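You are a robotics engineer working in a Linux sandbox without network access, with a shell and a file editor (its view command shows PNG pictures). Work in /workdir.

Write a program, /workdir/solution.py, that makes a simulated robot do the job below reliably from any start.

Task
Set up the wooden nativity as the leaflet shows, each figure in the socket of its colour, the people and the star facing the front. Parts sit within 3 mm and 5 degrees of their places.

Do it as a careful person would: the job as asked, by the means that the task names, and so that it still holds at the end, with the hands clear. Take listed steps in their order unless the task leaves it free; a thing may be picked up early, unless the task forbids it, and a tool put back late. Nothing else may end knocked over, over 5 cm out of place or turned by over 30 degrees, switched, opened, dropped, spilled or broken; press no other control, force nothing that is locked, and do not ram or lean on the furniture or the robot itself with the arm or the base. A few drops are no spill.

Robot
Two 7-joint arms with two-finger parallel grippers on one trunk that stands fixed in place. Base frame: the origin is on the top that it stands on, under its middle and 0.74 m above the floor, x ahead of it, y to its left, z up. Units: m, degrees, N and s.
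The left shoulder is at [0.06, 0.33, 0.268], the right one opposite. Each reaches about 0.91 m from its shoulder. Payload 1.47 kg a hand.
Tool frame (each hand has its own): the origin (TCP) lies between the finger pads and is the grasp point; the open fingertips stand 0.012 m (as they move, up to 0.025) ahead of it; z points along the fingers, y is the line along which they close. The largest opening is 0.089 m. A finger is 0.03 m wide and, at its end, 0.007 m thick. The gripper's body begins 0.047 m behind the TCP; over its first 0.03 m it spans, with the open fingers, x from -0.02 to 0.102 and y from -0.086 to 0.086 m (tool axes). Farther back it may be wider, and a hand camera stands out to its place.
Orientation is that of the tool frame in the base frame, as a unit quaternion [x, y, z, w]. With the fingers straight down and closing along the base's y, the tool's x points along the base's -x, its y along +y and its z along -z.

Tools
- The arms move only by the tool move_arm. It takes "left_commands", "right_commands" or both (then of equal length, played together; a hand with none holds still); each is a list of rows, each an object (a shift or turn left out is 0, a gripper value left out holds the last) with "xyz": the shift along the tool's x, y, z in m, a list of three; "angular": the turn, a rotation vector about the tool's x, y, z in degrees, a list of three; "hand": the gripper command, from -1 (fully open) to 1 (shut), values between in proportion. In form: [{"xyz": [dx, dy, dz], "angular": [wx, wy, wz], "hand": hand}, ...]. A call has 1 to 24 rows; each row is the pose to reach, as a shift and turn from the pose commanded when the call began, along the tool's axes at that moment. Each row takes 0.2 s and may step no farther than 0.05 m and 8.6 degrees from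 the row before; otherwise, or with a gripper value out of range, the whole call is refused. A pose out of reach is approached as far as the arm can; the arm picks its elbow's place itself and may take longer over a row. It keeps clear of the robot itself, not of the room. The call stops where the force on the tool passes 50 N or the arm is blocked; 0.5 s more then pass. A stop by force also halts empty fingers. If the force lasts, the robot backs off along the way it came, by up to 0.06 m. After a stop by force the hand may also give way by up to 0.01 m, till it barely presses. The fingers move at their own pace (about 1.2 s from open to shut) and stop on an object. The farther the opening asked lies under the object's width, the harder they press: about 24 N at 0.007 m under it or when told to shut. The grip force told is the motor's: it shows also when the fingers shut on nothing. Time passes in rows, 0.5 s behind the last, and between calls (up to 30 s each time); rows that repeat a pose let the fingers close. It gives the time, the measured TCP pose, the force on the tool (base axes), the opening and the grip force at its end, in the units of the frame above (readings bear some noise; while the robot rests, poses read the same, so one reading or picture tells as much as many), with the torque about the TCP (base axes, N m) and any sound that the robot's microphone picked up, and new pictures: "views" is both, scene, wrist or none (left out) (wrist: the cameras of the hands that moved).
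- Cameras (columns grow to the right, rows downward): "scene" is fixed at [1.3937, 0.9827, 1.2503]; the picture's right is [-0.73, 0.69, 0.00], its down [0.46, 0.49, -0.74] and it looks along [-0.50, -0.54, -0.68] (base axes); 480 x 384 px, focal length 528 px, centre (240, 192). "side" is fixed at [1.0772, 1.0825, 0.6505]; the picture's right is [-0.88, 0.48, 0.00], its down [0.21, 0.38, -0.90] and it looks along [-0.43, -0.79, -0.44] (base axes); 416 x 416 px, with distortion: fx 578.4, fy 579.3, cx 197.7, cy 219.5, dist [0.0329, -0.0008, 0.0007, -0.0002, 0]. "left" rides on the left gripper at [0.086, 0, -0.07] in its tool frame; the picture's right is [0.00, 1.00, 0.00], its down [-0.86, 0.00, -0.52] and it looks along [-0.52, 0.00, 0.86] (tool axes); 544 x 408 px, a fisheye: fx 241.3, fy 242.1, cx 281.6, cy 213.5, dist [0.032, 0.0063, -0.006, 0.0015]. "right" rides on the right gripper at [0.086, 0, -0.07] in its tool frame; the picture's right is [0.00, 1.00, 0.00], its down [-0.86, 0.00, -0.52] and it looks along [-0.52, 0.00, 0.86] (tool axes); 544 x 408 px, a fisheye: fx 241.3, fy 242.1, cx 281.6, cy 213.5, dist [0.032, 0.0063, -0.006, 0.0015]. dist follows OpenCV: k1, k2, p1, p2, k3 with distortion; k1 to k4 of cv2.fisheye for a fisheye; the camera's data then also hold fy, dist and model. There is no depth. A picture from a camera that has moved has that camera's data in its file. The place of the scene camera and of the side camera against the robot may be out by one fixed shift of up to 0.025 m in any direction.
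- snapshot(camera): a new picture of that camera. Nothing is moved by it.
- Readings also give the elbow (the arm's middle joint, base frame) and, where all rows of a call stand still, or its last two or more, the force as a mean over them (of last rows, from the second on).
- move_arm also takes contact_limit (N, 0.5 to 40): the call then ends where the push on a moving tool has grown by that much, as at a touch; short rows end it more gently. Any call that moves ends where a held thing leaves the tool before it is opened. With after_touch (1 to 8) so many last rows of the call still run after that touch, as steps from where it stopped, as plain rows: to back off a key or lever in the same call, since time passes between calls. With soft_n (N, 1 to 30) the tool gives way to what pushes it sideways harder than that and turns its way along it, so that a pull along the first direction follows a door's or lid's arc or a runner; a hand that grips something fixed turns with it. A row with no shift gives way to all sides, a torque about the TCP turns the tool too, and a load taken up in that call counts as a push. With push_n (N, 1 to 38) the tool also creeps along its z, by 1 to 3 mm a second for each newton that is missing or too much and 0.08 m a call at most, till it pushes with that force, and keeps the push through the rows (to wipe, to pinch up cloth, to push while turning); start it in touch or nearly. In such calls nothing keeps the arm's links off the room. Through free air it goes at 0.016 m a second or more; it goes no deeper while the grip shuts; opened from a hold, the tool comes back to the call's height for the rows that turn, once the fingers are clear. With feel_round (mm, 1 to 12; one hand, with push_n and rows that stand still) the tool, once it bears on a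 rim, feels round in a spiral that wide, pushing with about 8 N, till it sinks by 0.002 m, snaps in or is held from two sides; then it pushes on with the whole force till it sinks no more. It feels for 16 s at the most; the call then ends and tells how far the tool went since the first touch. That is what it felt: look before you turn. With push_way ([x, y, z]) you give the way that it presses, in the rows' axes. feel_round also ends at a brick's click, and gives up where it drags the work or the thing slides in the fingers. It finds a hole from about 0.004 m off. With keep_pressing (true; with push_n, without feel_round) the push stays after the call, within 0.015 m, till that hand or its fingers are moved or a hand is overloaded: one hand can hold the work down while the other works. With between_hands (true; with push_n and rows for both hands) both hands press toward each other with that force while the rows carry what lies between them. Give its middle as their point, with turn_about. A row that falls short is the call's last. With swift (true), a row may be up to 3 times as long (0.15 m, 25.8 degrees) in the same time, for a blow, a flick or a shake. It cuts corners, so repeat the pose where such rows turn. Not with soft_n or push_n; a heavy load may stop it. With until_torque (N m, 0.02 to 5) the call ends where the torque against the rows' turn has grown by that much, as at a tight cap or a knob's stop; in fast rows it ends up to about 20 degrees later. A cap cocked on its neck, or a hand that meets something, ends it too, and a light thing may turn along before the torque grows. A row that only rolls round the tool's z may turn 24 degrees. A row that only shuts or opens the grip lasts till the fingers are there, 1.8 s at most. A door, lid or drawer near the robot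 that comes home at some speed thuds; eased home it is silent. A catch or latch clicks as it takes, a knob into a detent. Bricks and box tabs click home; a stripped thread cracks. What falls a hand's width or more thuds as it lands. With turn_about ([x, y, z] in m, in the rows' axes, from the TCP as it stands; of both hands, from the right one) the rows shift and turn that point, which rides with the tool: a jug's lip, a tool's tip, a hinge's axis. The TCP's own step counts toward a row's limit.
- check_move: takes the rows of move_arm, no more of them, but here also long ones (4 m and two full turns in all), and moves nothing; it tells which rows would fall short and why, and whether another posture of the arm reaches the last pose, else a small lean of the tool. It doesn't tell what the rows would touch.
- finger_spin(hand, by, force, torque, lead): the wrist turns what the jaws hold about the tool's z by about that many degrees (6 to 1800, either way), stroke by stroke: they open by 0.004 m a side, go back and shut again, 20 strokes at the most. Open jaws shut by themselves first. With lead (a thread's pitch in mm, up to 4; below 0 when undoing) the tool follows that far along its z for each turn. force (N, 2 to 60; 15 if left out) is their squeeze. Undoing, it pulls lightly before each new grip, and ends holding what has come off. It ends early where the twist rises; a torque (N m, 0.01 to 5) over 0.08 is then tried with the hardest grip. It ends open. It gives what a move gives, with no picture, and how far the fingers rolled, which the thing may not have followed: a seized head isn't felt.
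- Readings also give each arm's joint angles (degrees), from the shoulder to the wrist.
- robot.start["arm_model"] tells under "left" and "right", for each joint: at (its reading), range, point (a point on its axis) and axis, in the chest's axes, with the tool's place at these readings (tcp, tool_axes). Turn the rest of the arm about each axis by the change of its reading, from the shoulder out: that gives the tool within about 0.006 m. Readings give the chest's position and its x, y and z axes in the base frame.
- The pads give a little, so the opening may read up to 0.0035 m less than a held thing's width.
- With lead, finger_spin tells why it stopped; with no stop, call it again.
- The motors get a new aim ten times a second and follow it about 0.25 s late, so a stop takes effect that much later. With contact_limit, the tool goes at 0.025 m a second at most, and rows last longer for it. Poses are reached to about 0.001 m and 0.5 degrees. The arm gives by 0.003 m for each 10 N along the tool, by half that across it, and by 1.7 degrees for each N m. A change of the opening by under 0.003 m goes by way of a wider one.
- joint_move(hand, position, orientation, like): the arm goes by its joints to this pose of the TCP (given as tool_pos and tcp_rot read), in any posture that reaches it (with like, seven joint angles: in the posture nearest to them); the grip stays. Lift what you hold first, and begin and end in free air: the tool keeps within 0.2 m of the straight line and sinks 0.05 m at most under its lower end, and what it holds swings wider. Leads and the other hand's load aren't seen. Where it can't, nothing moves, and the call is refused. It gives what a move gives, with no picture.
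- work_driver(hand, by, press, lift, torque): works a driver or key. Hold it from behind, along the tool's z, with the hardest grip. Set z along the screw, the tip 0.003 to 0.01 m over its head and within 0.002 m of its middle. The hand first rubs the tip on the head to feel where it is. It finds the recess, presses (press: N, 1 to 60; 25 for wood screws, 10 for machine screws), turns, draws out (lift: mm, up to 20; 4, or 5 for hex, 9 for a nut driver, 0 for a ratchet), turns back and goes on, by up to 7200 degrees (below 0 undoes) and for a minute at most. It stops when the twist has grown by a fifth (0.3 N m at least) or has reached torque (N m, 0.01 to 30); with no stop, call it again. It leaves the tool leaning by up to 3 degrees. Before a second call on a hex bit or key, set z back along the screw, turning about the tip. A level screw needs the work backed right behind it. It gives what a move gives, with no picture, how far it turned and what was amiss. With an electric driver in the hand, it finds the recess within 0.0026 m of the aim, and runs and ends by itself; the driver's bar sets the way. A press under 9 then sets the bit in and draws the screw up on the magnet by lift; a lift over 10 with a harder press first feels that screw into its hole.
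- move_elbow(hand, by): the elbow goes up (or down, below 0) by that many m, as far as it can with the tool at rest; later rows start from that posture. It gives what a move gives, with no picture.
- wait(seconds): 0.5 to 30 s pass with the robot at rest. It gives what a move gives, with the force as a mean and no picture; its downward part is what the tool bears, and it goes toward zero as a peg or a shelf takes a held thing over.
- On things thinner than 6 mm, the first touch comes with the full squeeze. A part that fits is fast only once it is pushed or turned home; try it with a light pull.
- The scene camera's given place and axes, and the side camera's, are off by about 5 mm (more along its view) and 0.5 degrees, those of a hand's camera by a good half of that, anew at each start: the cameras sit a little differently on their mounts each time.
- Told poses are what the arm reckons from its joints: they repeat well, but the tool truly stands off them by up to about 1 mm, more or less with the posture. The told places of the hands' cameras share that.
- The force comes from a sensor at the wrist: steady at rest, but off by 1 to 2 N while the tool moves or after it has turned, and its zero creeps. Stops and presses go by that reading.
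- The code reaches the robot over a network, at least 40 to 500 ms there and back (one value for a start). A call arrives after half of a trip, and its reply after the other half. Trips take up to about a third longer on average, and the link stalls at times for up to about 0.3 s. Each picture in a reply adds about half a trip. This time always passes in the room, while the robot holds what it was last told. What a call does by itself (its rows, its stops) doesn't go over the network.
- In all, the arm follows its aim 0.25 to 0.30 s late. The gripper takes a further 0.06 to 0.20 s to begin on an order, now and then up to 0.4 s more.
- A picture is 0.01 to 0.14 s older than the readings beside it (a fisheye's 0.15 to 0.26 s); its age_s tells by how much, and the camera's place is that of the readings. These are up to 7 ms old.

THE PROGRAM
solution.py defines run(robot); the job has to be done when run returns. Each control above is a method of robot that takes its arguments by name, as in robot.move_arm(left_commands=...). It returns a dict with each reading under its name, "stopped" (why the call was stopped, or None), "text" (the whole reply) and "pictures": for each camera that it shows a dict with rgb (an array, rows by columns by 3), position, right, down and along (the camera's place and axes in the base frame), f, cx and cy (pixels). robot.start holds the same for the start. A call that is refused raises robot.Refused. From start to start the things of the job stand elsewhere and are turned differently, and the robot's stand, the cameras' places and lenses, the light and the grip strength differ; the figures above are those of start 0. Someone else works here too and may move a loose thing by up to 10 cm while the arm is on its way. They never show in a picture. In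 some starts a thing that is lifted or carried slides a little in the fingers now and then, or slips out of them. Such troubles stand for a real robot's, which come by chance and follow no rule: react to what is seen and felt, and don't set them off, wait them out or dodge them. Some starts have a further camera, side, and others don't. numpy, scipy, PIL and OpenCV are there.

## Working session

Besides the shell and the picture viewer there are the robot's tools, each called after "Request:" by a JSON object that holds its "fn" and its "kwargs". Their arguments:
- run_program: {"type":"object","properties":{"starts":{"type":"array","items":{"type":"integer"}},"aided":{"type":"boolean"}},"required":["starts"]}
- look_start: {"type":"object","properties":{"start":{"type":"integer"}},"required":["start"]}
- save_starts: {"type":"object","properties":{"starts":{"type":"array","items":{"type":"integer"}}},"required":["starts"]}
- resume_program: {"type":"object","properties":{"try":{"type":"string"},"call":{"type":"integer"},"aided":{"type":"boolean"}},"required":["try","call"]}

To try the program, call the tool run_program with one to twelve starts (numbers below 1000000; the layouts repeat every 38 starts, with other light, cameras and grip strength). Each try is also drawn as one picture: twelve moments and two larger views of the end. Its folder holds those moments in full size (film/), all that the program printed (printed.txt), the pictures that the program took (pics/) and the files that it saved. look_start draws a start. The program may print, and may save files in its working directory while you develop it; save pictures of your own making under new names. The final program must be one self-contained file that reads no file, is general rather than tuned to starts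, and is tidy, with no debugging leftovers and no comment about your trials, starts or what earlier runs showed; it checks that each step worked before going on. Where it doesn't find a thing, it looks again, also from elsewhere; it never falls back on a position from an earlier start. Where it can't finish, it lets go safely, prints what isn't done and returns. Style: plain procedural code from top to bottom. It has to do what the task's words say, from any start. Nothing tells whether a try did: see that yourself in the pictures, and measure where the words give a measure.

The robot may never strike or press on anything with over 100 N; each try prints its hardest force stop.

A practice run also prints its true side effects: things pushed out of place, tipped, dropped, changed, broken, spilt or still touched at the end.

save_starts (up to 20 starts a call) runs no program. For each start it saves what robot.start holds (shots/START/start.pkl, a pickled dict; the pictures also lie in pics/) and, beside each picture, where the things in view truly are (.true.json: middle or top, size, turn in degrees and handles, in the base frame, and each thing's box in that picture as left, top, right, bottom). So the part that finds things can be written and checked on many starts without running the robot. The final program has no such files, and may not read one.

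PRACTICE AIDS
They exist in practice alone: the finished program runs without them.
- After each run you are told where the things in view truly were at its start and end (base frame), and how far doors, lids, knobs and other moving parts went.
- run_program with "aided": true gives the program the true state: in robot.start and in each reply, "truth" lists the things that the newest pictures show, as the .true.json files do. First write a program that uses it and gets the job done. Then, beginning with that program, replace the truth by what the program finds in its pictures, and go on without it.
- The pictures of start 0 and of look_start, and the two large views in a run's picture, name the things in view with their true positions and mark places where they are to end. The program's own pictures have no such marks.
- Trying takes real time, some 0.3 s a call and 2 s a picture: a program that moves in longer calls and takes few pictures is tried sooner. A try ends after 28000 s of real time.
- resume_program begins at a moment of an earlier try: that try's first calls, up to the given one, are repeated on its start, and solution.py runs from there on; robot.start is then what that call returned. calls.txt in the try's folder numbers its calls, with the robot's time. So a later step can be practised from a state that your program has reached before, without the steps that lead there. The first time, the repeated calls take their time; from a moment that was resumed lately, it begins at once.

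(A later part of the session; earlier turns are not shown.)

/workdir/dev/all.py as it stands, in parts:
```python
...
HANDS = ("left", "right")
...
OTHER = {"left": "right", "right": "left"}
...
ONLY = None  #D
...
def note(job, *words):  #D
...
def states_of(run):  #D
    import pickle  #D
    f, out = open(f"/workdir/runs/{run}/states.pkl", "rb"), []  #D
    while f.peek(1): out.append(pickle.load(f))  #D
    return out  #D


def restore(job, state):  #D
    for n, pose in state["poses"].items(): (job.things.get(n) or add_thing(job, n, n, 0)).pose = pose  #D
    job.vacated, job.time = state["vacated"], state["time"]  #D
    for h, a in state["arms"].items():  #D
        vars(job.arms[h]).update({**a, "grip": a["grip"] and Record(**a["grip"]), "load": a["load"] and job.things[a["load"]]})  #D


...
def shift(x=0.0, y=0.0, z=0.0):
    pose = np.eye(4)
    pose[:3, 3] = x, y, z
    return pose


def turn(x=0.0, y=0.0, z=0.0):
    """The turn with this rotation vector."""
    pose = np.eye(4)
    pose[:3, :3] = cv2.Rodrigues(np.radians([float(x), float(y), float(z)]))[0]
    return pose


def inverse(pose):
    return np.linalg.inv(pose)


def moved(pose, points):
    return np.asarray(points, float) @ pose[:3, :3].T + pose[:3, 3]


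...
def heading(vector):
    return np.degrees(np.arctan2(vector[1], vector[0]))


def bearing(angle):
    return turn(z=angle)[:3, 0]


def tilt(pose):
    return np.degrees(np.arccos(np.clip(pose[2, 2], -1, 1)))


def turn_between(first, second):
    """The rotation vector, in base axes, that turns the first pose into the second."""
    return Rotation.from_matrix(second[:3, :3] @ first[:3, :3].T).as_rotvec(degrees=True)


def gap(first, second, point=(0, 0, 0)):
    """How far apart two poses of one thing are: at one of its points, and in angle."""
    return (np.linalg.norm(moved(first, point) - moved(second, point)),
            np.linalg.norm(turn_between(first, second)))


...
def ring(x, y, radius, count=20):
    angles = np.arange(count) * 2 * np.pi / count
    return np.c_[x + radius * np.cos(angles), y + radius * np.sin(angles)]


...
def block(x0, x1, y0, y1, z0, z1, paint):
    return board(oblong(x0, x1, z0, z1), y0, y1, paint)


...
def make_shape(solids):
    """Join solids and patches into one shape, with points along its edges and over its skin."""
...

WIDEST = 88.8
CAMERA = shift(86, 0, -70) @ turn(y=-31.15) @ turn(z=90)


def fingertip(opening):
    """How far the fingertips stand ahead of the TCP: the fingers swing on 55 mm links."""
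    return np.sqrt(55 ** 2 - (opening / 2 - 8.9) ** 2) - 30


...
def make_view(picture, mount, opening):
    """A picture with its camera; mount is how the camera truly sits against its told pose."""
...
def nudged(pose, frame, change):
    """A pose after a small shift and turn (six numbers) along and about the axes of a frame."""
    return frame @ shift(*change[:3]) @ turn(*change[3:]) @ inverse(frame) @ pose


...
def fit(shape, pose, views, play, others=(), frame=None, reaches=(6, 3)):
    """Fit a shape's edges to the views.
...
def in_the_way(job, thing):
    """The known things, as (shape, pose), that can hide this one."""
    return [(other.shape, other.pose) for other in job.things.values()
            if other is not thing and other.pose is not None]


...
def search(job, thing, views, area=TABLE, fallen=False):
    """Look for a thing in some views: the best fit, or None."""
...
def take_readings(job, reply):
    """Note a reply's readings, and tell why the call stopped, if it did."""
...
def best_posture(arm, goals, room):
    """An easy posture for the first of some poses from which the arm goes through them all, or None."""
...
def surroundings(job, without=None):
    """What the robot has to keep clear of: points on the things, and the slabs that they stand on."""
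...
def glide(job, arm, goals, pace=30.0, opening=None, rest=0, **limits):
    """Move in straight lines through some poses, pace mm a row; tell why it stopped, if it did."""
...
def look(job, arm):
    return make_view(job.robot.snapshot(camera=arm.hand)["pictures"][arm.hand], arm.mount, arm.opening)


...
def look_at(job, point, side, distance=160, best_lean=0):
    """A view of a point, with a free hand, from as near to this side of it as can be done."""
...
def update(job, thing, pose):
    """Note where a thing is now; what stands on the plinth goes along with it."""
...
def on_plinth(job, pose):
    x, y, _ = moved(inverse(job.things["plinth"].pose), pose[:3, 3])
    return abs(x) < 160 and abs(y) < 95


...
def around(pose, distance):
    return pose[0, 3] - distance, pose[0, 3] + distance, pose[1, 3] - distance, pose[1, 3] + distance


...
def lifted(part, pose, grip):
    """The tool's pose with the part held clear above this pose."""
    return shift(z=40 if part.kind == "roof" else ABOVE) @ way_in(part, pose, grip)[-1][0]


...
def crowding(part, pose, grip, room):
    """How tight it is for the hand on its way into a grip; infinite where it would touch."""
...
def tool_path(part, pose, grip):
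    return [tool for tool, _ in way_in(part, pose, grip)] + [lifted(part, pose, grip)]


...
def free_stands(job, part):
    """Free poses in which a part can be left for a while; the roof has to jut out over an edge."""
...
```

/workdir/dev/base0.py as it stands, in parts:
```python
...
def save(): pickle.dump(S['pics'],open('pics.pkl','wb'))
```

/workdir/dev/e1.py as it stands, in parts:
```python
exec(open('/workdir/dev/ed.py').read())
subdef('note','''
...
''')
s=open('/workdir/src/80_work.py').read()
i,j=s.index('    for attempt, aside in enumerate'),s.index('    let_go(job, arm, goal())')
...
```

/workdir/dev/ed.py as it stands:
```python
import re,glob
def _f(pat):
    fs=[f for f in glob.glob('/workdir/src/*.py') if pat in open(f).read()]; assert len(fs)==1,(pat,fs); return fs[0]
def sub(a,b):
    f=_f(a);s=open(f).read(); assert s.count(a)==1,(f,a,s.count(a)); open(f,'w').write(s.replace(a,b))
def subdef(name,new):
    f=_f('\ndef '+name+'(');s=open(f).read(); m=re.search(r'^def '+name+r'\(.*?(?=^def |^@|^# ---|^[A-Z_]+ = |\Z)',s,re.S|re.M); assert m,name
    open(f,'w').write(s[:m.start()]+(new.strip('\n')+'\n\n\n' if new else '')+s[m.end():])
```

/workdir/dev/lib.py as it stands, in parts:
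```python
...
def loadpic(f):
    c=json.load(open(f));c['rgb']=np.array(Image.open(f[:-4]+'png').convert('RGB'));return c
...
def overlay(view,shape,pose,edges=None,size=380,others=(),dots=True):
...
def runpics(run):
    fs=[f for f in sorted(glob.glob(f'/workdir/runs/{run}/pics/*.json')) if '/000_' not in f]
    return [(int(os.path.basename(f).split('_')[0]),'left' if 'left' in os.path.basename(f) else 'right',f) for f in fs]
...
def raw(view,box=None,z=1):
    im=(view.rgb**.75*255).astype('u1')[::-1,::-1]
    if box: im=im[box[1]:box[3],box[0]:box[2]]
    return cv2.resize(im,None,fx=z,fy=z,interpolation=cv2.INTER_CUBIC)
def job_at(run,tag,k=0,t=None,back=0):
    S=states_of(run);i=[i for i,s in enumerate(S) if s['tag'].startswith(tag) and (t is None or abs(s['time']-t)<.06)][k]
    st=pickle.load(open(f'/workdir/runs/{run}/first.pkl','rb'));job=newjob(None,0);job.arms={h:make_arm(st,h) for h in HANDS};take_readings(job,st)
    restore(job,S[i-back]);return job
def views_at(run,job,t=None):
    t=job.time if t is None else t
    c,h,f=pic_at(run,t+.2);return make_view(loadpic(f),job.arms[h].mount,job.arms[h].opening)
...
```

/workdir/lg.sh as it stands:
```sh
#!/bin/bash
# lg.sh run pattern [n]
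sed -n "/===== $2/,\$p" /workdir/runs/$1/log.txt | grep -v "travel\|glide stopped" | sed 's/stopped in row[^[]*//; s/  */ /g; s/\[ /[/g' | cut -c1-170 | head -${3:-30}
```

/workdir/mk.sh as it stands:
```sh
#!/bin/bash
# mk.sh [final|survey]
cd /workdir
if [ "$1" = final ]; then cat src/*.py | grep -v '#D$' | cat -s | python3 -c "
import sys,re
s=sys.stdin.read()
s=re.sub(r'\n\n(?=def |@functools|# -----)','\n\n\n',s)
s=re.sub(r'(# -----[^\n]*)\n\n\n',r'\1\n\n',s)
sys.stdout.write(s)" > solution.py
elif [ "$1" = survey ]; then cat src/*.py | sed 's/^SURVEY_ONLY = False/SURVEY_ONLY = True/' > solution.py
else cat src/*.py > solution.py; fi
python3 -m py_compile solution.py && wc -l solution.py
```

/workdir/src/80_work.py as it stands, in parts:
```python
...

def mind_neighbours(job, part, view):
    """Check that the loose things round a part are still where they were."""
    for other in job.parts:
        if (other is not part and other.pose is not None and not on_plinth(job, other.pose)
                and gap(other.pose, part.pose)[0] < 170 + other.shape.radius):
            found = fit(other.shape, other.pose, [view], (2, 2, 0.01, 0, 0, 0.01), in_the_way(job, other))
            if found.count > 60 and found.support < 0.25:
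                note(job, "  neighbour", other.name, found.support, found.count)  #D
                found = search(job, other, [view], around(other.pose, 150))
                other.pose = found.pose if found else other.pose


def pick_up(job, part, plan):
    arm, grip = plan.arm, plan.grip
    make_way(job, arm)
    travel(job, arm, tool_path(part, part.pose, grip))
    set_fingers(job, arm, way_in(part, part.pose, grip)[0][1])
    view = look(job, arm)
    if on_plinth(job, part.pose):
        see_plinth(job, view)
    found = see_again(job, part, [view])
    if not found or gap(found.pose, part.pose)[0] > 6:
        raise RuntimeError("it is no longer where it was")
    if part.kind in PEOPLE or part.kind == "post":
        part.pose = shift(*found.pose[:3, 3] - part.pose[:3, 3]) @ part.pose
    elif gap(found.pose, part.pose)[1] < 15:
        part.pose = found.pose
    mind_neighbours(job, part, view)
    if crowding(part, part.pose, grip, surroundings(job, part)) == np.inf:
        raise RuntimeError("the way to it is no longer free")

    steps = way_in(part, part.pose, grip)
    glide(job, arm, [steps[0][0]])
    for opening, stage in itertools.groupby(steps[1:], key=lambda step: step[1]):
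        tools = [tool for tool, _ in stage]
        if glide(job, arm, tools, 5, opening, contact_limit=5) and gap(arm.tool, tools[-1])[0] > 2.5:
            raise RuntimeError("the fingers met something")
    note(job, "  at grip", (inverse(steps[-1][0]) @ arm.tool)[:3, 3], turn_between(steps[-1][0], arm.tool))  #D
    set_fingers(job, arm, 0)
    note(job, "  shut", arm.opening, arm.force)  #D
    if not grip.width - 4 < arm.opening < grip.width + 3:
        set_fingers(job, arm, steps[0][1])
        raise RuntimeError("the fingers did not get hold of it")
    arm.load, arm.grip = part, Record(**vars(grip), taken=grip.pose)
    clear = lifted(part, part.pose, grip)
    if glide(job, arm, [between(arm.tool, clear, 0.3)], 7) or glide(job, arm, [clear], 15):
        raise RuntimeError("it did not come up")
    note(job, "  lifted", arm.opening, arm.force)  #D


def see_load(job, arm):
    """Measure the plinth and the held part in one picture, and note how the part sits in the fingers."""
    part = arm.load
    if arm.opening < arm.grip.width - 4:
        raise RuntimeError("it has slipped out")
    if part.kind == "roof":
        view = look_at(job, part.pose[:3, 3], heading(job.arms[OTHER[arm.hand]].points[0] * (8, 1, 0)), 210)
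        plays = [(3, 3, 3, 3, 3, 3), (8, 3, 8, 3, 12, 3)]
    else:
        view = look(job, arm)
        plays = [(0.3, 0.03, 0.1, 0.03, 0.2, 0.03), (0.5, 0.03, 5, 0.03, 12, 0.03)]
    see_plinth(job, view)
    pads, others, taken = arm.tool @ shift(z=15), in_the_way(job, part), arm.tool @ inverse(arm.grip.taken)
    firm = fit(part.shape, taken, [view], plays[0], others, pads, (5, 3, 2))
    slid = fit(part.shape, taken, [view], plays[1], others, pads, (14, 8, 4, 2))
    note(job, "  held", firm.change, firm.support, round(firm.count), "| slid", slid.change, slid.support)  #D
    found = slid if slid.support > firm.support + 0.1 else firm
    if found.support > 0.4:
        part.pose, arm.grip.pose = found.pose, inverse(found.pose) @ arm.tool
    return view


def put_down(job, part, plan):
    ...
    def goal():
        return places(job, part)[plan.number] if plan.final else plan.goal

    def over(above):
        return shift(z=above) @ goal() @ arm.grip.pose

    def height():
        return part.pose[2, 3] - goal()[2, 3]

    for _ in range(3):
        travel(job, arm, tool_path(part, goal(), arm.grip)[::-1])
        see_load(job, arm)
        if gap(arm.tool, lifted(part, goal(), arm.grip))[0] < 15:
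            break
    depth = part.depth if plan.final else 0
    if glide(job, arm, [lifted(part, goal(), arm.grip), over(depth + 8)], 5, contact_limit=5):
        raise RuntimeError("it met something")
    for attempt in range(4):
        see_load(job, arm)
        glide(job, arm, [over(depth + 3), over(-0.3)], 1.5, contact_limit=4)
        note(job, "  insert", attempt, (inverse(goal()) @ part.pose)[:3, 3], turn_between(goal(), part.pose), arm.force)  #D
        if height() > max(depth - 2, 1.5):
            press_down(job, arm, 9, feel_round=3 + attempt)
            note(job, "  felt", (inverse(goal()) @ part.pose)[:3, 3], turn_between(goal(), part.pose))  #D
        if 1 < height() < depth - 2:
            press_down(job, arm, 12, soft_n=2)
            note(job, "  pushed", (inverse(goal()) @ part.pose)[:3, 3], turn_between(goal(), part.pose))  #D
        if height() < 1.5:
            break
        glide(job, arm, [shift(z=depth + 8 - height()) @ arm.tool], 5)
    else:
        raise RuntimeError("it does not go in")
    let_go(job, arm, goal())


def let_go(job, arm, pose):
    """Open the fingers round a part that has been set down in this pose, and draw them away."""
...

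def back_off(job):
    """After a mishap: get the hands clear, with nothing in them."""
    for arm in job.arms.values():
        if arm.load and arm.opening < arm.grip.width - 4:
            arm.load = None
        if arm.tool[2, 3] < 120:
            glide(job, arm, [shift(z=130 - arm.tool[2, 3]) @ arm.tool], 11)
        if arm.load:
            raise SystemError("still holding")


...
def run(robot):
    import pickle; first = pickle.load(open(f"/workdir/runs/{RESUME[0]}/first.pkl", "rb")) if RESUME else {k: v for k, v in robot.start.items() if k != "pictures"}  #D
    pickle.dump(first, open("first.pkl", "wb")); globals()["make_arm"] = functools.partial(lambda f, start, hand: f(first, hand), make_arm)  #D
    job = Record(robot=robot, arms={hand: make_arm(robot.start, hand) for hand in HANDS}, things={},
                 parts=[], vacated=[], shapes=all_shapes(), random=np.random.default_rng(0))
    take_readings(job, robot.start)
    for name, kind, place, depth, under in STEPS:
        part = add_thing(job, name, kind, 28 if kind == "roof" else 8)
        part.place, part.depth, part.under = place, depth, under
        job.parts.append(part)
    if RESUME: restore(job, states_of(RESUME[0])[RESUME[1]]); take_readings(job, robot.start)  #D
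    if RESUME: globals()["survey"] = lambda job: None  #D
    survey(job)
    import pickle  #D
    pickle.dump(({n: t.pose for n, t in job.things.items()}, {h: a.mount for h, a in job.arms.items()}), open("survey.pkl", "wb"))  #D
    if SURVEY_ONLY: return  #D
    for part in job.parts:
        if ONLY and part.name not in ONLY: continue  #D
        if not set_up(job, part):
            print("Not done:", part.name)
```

View /workdir/pics/a.png

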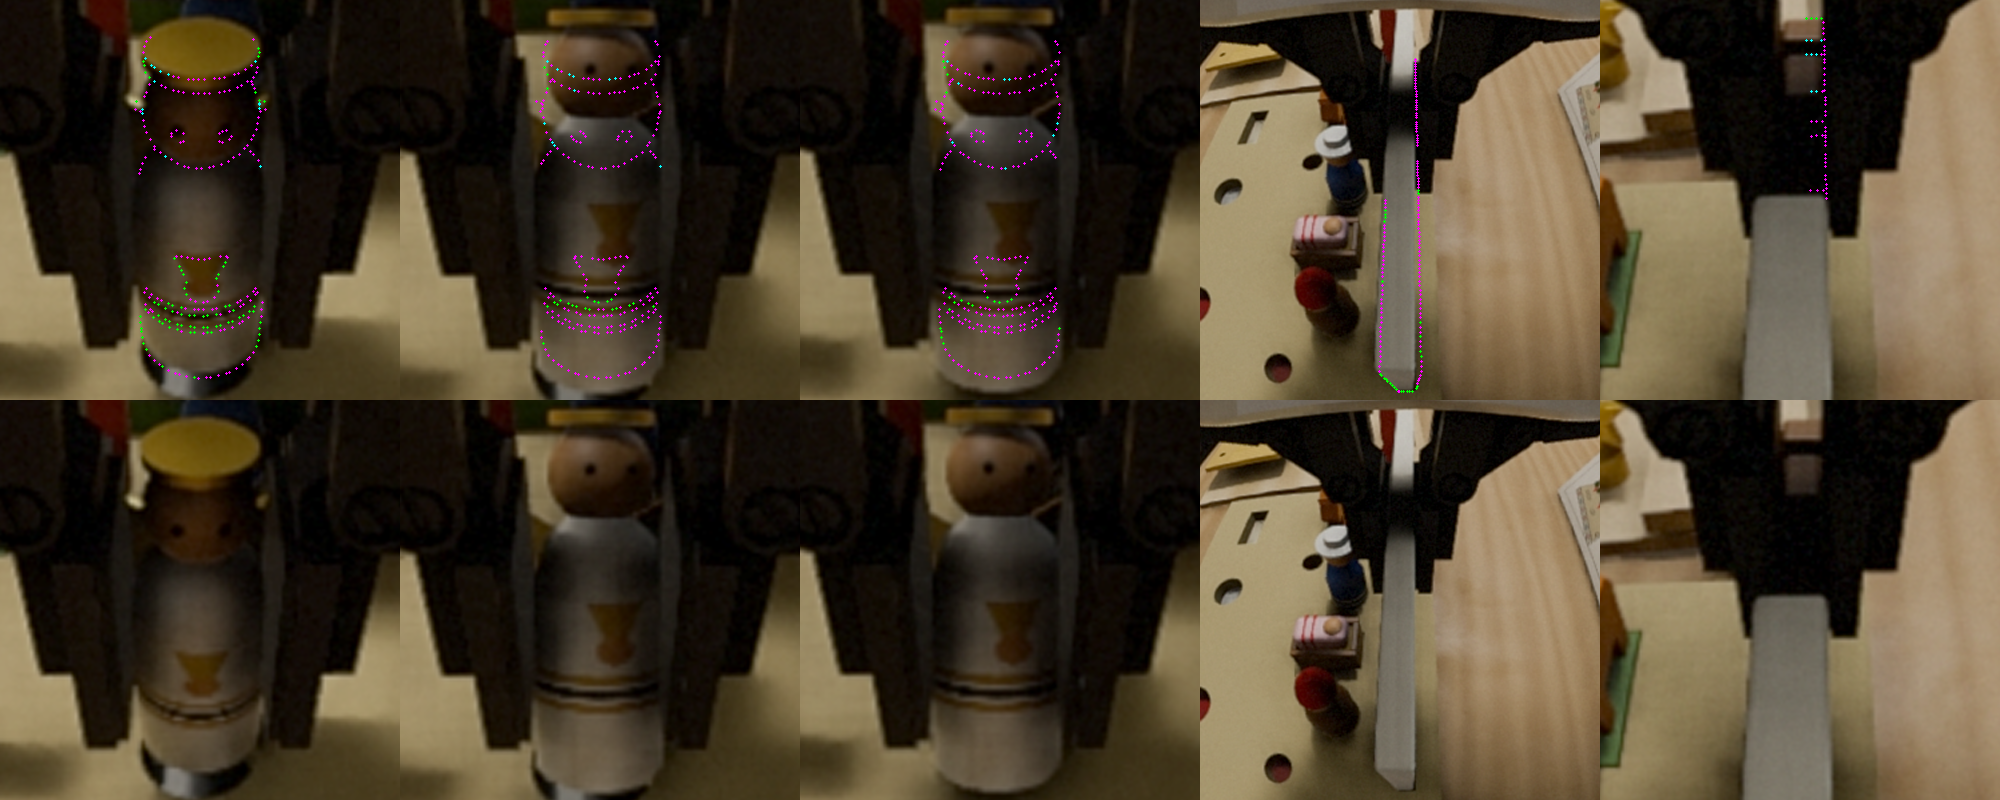

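```bash
cd /workdir && ./lg.sh 012_start7 "roof 0" 14; cat > dev/b.py <<'E'
exec(open('/workdir/dev/lib.py').read())
ims=[]
r='012_start7'
for t in (560.7,564.4):
    job=job_at(r,'held',t=t);v=views_at(r,job);p=job.things['roof'];arm=[a for a in job.arms.values() if a.load][0]
    f=fit(p.shape,arm.tool@inverse(arm.grip.taken),[v],(8,3,8,3,12,3),in_the_way(job,p),arm.tool@shift(z=15),(14,8,4,2))
    ims+=[overlay(v,p.shape,f.pose,f.sights[0][1],size=600)]
ims+=[raw(v,z=1.2)]
for r in ('012_start7','012_start0'):
  job=job_at(r,'===== manger')
  for h in HANDS:
    out=[]
    for c,hh,f in [p for p in sorted(runpics(r)) if p[1]==h][:6]:
        v=make_view(loadpic(f),job.arms[h].mount,88.8);v.clear[:]=True
        tool=v.told@inverse(CAMERA);w=88.8;tip=fingertip(w)
        sh=make_shape([block(-15,15,y,y+7,tip-13,tip,'black') for y in (w/2,-w/2-7)])
        ft=fit(sh,tool,[v],(1,2,1,0,0,0),frame=tool);out.append([*ft.change[:3],ft.support])
    print(r,h,np.array(out).T)
    if len(ims)<5: ims.append(overlay(v,sh,ft.pose,ft.sights[0][1],size=900)[300:600])
    ys=[]
    for s in states_of(r):
        if s['tag'].startswith('held') and s['arms'][h]['load'] not in (None,'roof'):
            restore(job,s);arm=job.arms[h];p=arm.load;v=views_at(r,job)
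            f=fit(p.shape,arm.tool@inverse(arm.grip.taken),[v],(1,1,.3,.03,.3,.03),in_the_way(job,p),arm.tool@shift(z=15),(5,3,2))
            ys.append(f"{p.name[-6:]} {f.change[0]:.1f},{f.change[1]:.2f}/{f.support:.2f}")
    print('; '.join(ys[:18]))
Image.fromarray(np.vstack([np.hstack([np.pad(i,((0,600-len(i)),(0,0),(0,0)))[:,:600] for i in ims[:3]]),np.hstack(ims[3:5])])).save('pics/a.png')
E
timeout 200 python3 dev/b.py
```

```text
 534.4 ===== roof 0
 537.6 see roof [-1.9 1.21 -0. ] [-0. -0. -0.37] sup 0.57 312 plain 33.73
 537.6 off roof 358.12 2.74
 537.6 plan right final [-107.84 43.39 3. ] [0.97 -0.26 0. ] [-0.26 -0.97 -0. ] 134 14.88 [0. 3.24]
 541.9 see roof [2.16 -1.18 -0. ] [0. 0. 0.3] sup 0.71 275 plain 29.98
 551.0 at grip [0.58 0.21 -0.85] [0.29 0.32 0.01]
 552.2 shut 6.4 [0.1 0.3 -0.1]
 554.4 lifted 6.4 [0. 0.3 -1. ]
 560.7 plinth [0.71 -1.63 -0.51 -0.04 -0.03 0.05] 0.78 225
 560.7 held [1.37 -1.75 -0.45 4.29 1.79 5.17] 0.51 284 | slid [-1.44 2.48 6.18 7.82 2.53 6.16] 0.6
 564.4 plinth [-0.32 -0.17 -0.39 -0.12 -0.05 -0.1 ] 0.79 216
 564.4 held [-1.28 4.35 0.83 1.4 -0.26 0.23] 0.59 302 | slid [-1.88 2.56 8.87 2.63 0.14 -1.77] 0.69
 568.3 insert 0 [0.77 -1.18 12.43] [-0.11 -0.7 -0.16] [-0.2 -0.1 1.2]
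 570.0 pressed {'soft_n': 2} [0. 0. 5.6] None 
012_start7 left [[ 0.61  0.46  0.58  0.64  0.62  0.61]
 [ 0.04  0.19  0.06  0.06  0.06  0.06]
 [-1.88 -1.81 -1.87 -1.84 -1.86 -1.89]
 [ 0.45  0.41  0.46  0.39  0.46  0.45]]
manger 0.7,0.47/0.58; manger 0.4,0.55/0.49; baby 0.1,0.68/0.58; baby 0.1,0.64/0.44; mother 0.4,0.50/0.75; mother 0.4,0.61/0.74; father -0.3,0.48/0.72; father -0.2,0.43/0.71; ox -1.1,0.37/0.62; ox -0.4,-0.07/0.51; donkey 0.2,0.02/0.74; donkey 0.0,-0.04/0.65; llama -0.8,0.89/0.59; llama -0.8,0.63/0.63; angel -0.8,-0.05/0.63; angel -1.0,0.22/0.63; angel -2.7,-0.68/0.20; angel -2.6,0.31/0.22
012_start7 right [[ 0.36  0.37  0.37  0.42  0.36  0.36]
 [ 0.31  0.28  0.3   0.32  0.34  0.31]
 [-1.81 -1.87 -1.78 -1.74 -1.79 -1.8 ]
 [ 0.45  0.39  0.46  0.42  0.44  0.44]]
wall -1.1,0.61/0.70; wall -1.2,1.05/0.68;  fence 0.6,0.59/0.56;  fence 0.1,1.42/0.22;  fence -0.7,0.50/0.51;  fence -1.1,0.31/0.52; t post -1.2,-0.62/0.52; t post -1.1,-0.36/0.46; t post -0.6,0.07/0.49; t post -0.8,-0.12/0.44; gable 1.0,0.84/0.63; gable 0.9,1.23/0.55; star 0.9,0.77/0.51; star 1.5,0.44/0.40; llama -1.4,0.56/0.62; llama -1.5,0.38/0.54
012_start0 left [[ 0.29  0.27  0.24  0.23  0.44  0.25]
 [-0.03 -0.03 -0.09 -0.01 -0.03 -0.01]
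 [-2.25 -2.27 -2.24 -2.2  -2.09 -2.22]
 [ 0.47  0.46  0.47  0.43  0.46  0.47]]
manger -1.1,0.46/0.59; manger -1.7,0.91/0.58; baby -0.1,0.23/0.58; baby -0.4,0.78/0.52; mother -0.1,0.55/0.76; mother -0.7,0.21/0.75; father -0.7,0.35/0.76; father -0.9,0.40/0.74; ox -1.0,0.21/0.64; ox -0.8,0.24/0.65; donkey 2.3,0.54/0.40; donkey 1.5,0.25/0.41
012_start0 right [[ 0.3   0.28  0.26  0.34  0.29  0.29]
 [ 0.07  0.09  0.07  0.07  0.1   0.06]
 [-2.03 -1.89 -1.99 -1.98 -2.   -2.  ]
 [ 0.46  0.46  0.47  0.46  0.44  0.46]]
wall -0.6,0.05/0.60; wall -0.5,0.14/0.61;  fence 0.9,0.74/0.49;  fence 1.1,0.21/0.38;  fence 0.8,0.81/0.40;  fence -1.0,1.27/0.31;  fence -0.4,-0.54/0.18
```

View /workdir/pics/a.png

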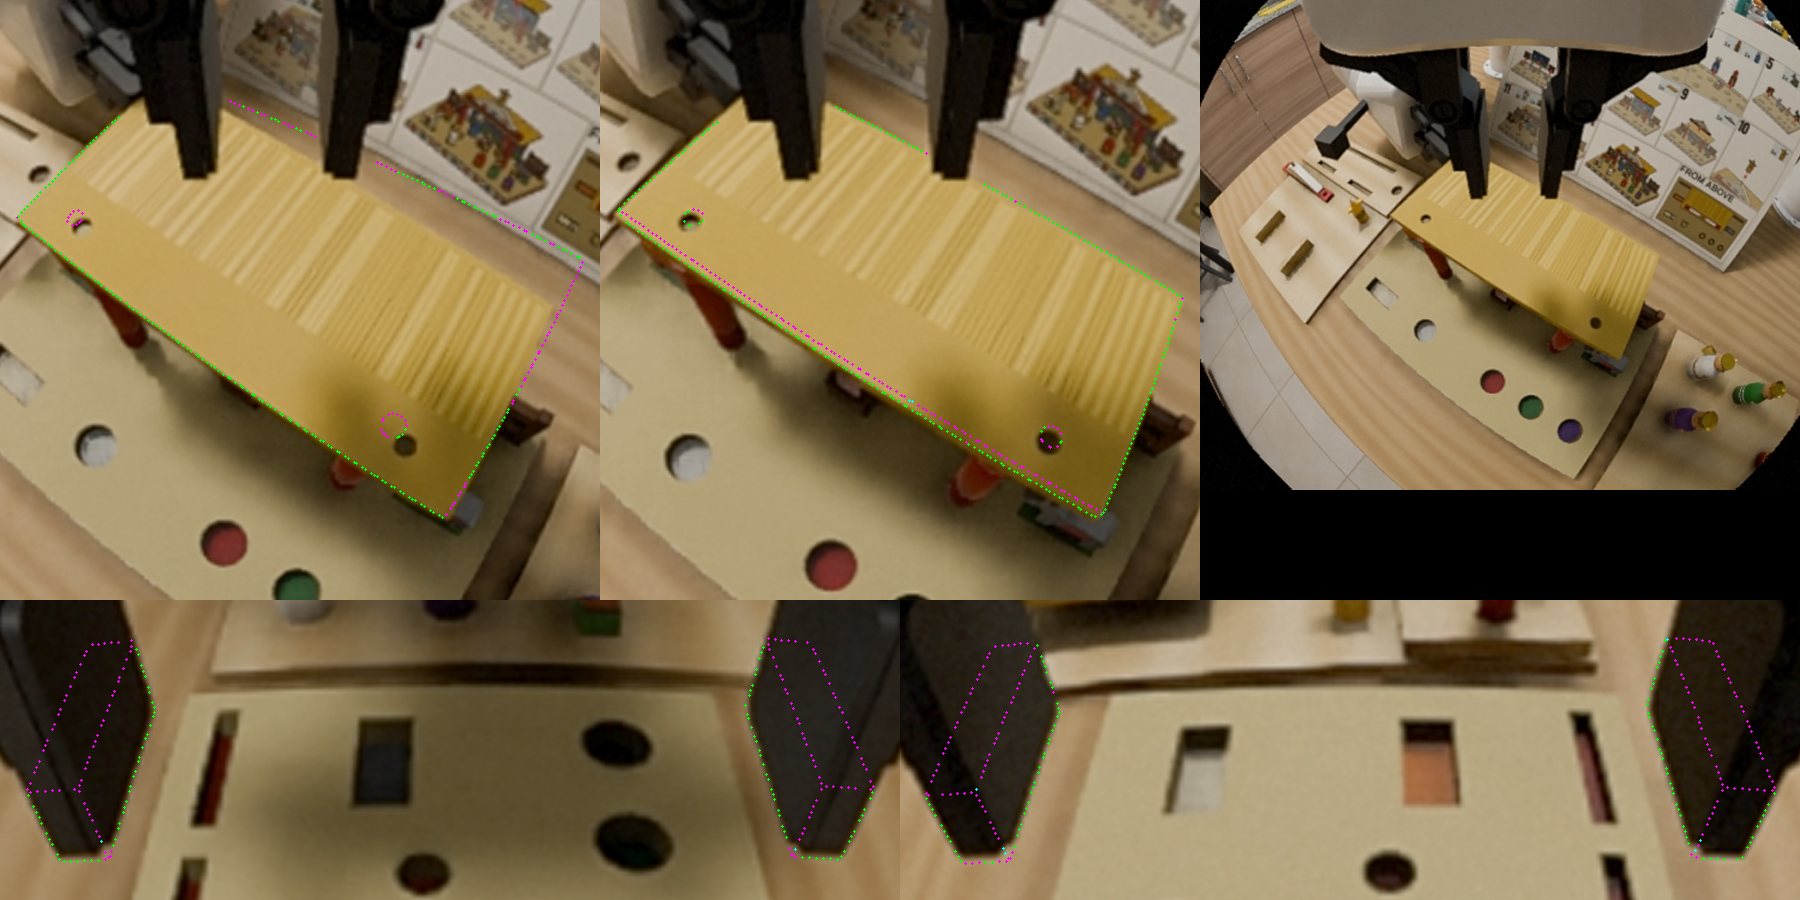

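```bash
cd /workdir && cat > dev/e2.py <<'E'
exec(open('/workdir/dev/ed.py').read())
sub('WIDEST = 88.8\n','WIDEST = 88.8\nOFF_CENTRE = 0.4  # Squeezing fingers hold a thing this far along the tool\'s y.\n')
subdef('press_down','''
def press_down(job, arm):
    """Push lightly down on what the hand holds, giving way sideways, and ease off again."""
    take_readings(job, job.robot.move_arm(**{arm.hand + "_commands": [{"xyz": [0, 0, 0]}] * 9},
                                          push_n=8, push_way=(-arm.tool[2, :3]).tolist(), soft_n=2))
    note(job, "  pressed", arm.force)  #D
    glide(job, arm, [shift(z=1.5) @ arm.tool])
''')
sub('''    arm.load, arm.grip = part, Record(**vars(grip), taken=grip.pose)
''','''    aside, _, deeper = (inverse(steps[-1][0]) @ arm.tool)[:3, 3]
    taken = grip.pose @ shift(aside, -OFF_CENTRE, deeper)
    arm.load, arm.grip = part, Record(**{**vars(grip), "pose": taken, "taken": taken})
''')
sub('''            raise RuntimeError("the fingers met something")
''','''            raise RuntimeError("the fingers met something")
        if part.kind == "roof" and ONLY: note(job, "  scoop", arm.opening); look(job, arm)  #D
''')
subdef('see_load','''
def views_of_load(job, arm, thorough):
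    """Views of a held part that also fix where the plinth is; the other hand sees it from aside."""
    part, views = arm.load, []
    if part.kind != "roof":
        views.append(look(job, arm))
        see_plinth(job, views[0])
    if part.kind == "roof" or thorough:
        middle = moved(part.pose, part.shape.middle)
        side = heading(job.arms[OTHER[arm.hand]].points[0] * (8, 1, 0))
        if views:
            side = heading(arm.tool[:3, 1] * (arm.tool[:3, 1] @ bearing(side)))
        view = look_at(job, middle, side, 210, -30 * len(views))
        see_plinth(job, view, trust_plinth=bool(views))
        views.append(view)
    return views


def see_load(job, arm, thorough=False):
    """Measure how the held part sits in the fingers: as it was taken, or slid and swung."""
    part = arm.load
    if arm.opening < arm.grip.width - 4:
        raise RuntimeError("it has slipped out")
    views, others = views_of_load(job, arm, thorough), in_the_way(job, part)
    pads, taken = arm.tool @ shift(z=15), arm.tool @ inverse(arm.grip.taken)
    tight, loose = (0.3, 0.06, 0.1, 0.03, 0.2, 0.03), (2 if thorough else 0.4, 0.06, 3, 0.03, 6, 0.03)
    if part.kind == "roof":
        tight = loose = (3, 0.7, 4, 0.2, 3, 0.2)
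    firm = fit(part.shape, taken, views, tight, others, pads, (5, 3, 2))
    starts = [nudged(taken, pads, (0, 0, slide, 0, swing * 300 / part.shape.radius, 0))
              for slide in (-3, 2, 7, 12) for swing in (-2, -1, 0, 1, 2)]
    slid = max((fit(part.shape, start, views, loose, others, pads, (8, 4, 2)) for start in starts),
               key=lambda found: found.support)
    note(job, "  held", firm.change, firm.support, round(firm.count), "| slid", (inverse(pads) @ slid.pose @ inverse(taken) @ pads)[:3, 3], turn_between(taken, slid.pose) @ pads[:3, :3], slid.support)  #D
    if slid.support > max(firm.support + 0.12 * (part.kind != "roof"), 0.45):
        part.pose = slid.pose
    else:
        part.pose = firm.pose if firm.support > 0.4 else taken
    arm.grip.pose = inverse(part.pose) @ arm.tool
''')
s=open('/workdir/src/80_work.py').read()
i,j=s.index('    for attempt in range(4):\n        see_load'),s.index('    let_go(job, arm, goal())')
sub(s[i:j],'''    for attempt, aside in enumerate([(0, 0)] * 3 + list(ring(0, 0, 2, 6))):
        if attempt < 3:
            see_load(job, arm, thorough=attempt == 2)
        glide(job, arm, [shift(*aside) @ over(above) for above in (depth + 3, -0.3)], 1.5, contact_limit=4)
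        note(job, "  insert", attempt, (inverse(goal()) @ part.pose)[:3, 3], turn_between(goal(), part.pose), arm.force)  #D
        if height() > 1.5 and plan.final:
            press_down(job, arm)
            note(job, "  pushed", (inverse(goal()) @ part.pose)[:3, 3], turn_between(goal(), part.pose))  #D
        if height() < (2 if attempt < 2 else max(depth - 4, 2)) or not plan.final:
            break
        glide(job, arm, [shift(z=max(depth + 8 - height(), 5)) @ arm.tool], 5)
    else:
        raise RuntimeError("it does not go in")
''')
subdef('see_plinth','''
def see_plinth(job, view, trust_plinth=False):
    """Make the plinth and this view of it agree, by correcting either the plinth's pose or the view's."""
    plinth = job.things["plinth"]
    for _ in range(2):
        level = shift(*plinth.pose[:2, 3]) @ turn(z=heading(plinth.pose[:3, 0]))
        found = fit(plinth.shape, level, [view], (2, 2, 0.8, 0.25, 0.25, 1), in_the_way(job, plinth),
                    reaches=(8, 4, 2))
        note(job, "  plinth", found.change, found.support, round(found.count))  #D
        if found.support > 0.45:
            if trust_plinth:
                view.pose = plinth.pose @ inverse(found.pose) @ view.pose
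            else:
                update(job, plinth, found.pose)
            return
        found = search(job, plinth, [view], around(plinth.pose, 260))
        if found:
            update(job, plinth, found.pose)
    raise RuntimeError("the plinth is not to be seen")
''')
subdef('back_off','''
def set_aside(job, arm):
    """Put a held part down in a free spot, or failing that on whatever is under it."""
    part, room = arm.load, surroundings(job, arm.load)
    for pose in sorted(free_stands(job, part), key=lambda pose: sum(gap(pose, part.pose))):
        if (crowding(part, pose, arm.grip, room) < np.inf
                and best_posture(arm, tool_path(part, pose, arm.grip), room) is not None):
            try:
                return put_down(job, part, Record(arm=arm, goal=pose, final=False))
            except (RuntimeError, job.robot.Refused):
                break
    glide(job, arm, [shift(z=-arm.tool[2, 3]) @ arm.tool], 3, contact_limit=3)
    let_go(job, arm, part.pose)


def back_off(job):
    """After a mishap: get the hands clear, with nothing in them."""
    for arm in job.arms.values():
        if arm.load and arm.opening < arm.grip.width - 4:
            arm.load = None
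        if arm.tool[2, 3] < 120:
            glide(job, arm, [shift(z=130 - arm.tool[2, 3]) @ arm.tool], 11)
        if arm.load:
            set_aside(job, arm)
''')
sub('''    clear = lifted(part, part.pose, grip)
''','''    if tilt(part.pose) < 2 and not on_plinth(job, part.pose):
        job.vacated.append(part.pose[:3, 3])
    clear = lifted(part, part.pose, grip)
''')
sub('''            print("Not done:", part.name)''','''            print("Not done:", part.name)
            break''')
E
python3 dev/e2.py; ./mk.sh
cat > sm.py <<'E'
#!/usr/bin/env python3
# sm.py RUN: one line per part
import sys,glob,re
for d in sorted(glob.glob(f'/workdir/runs/{sys.argv[1]}*')):
    out=[];last=None
    for l in open(d+'/log.txt',errors='ignore'):
        w=l.split()
        if len(w)<2: continue
        if w[1]=='=====':
            n=' '.join(w[2:-1])
            out.append(f'| {n}:' if n!=last else '/');last=n
        elif w[1] in('insert','pushed'): out.append(w[1][0]+'%.0f'%float(re.findall(r'\[([^\]]*)\]',l)[0].split()[2]))
        elif w[1]=='plan' and w[3]=='VIA': out.append('via')
        elif w[1]=='TROUBLE': out.append(f'!!{w[0]} '+' '.join(w[2:])[len(last)+1:][:50]+'!!')
        elif w[1]=='search' and last: out.append('S')
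        elif w[1]=='neighbour': out.append('N')
        elif w[1]=='off' and float(w[-2])<20: out.append('(%.1f,%.1f)'%(float(w[-2]),float(w[-1])))
    print(d[14:],w[0],' '.join(out).replace(' / ','/'));print()
E
chmod +x sm.py
```

```text
1811 solution.py
```

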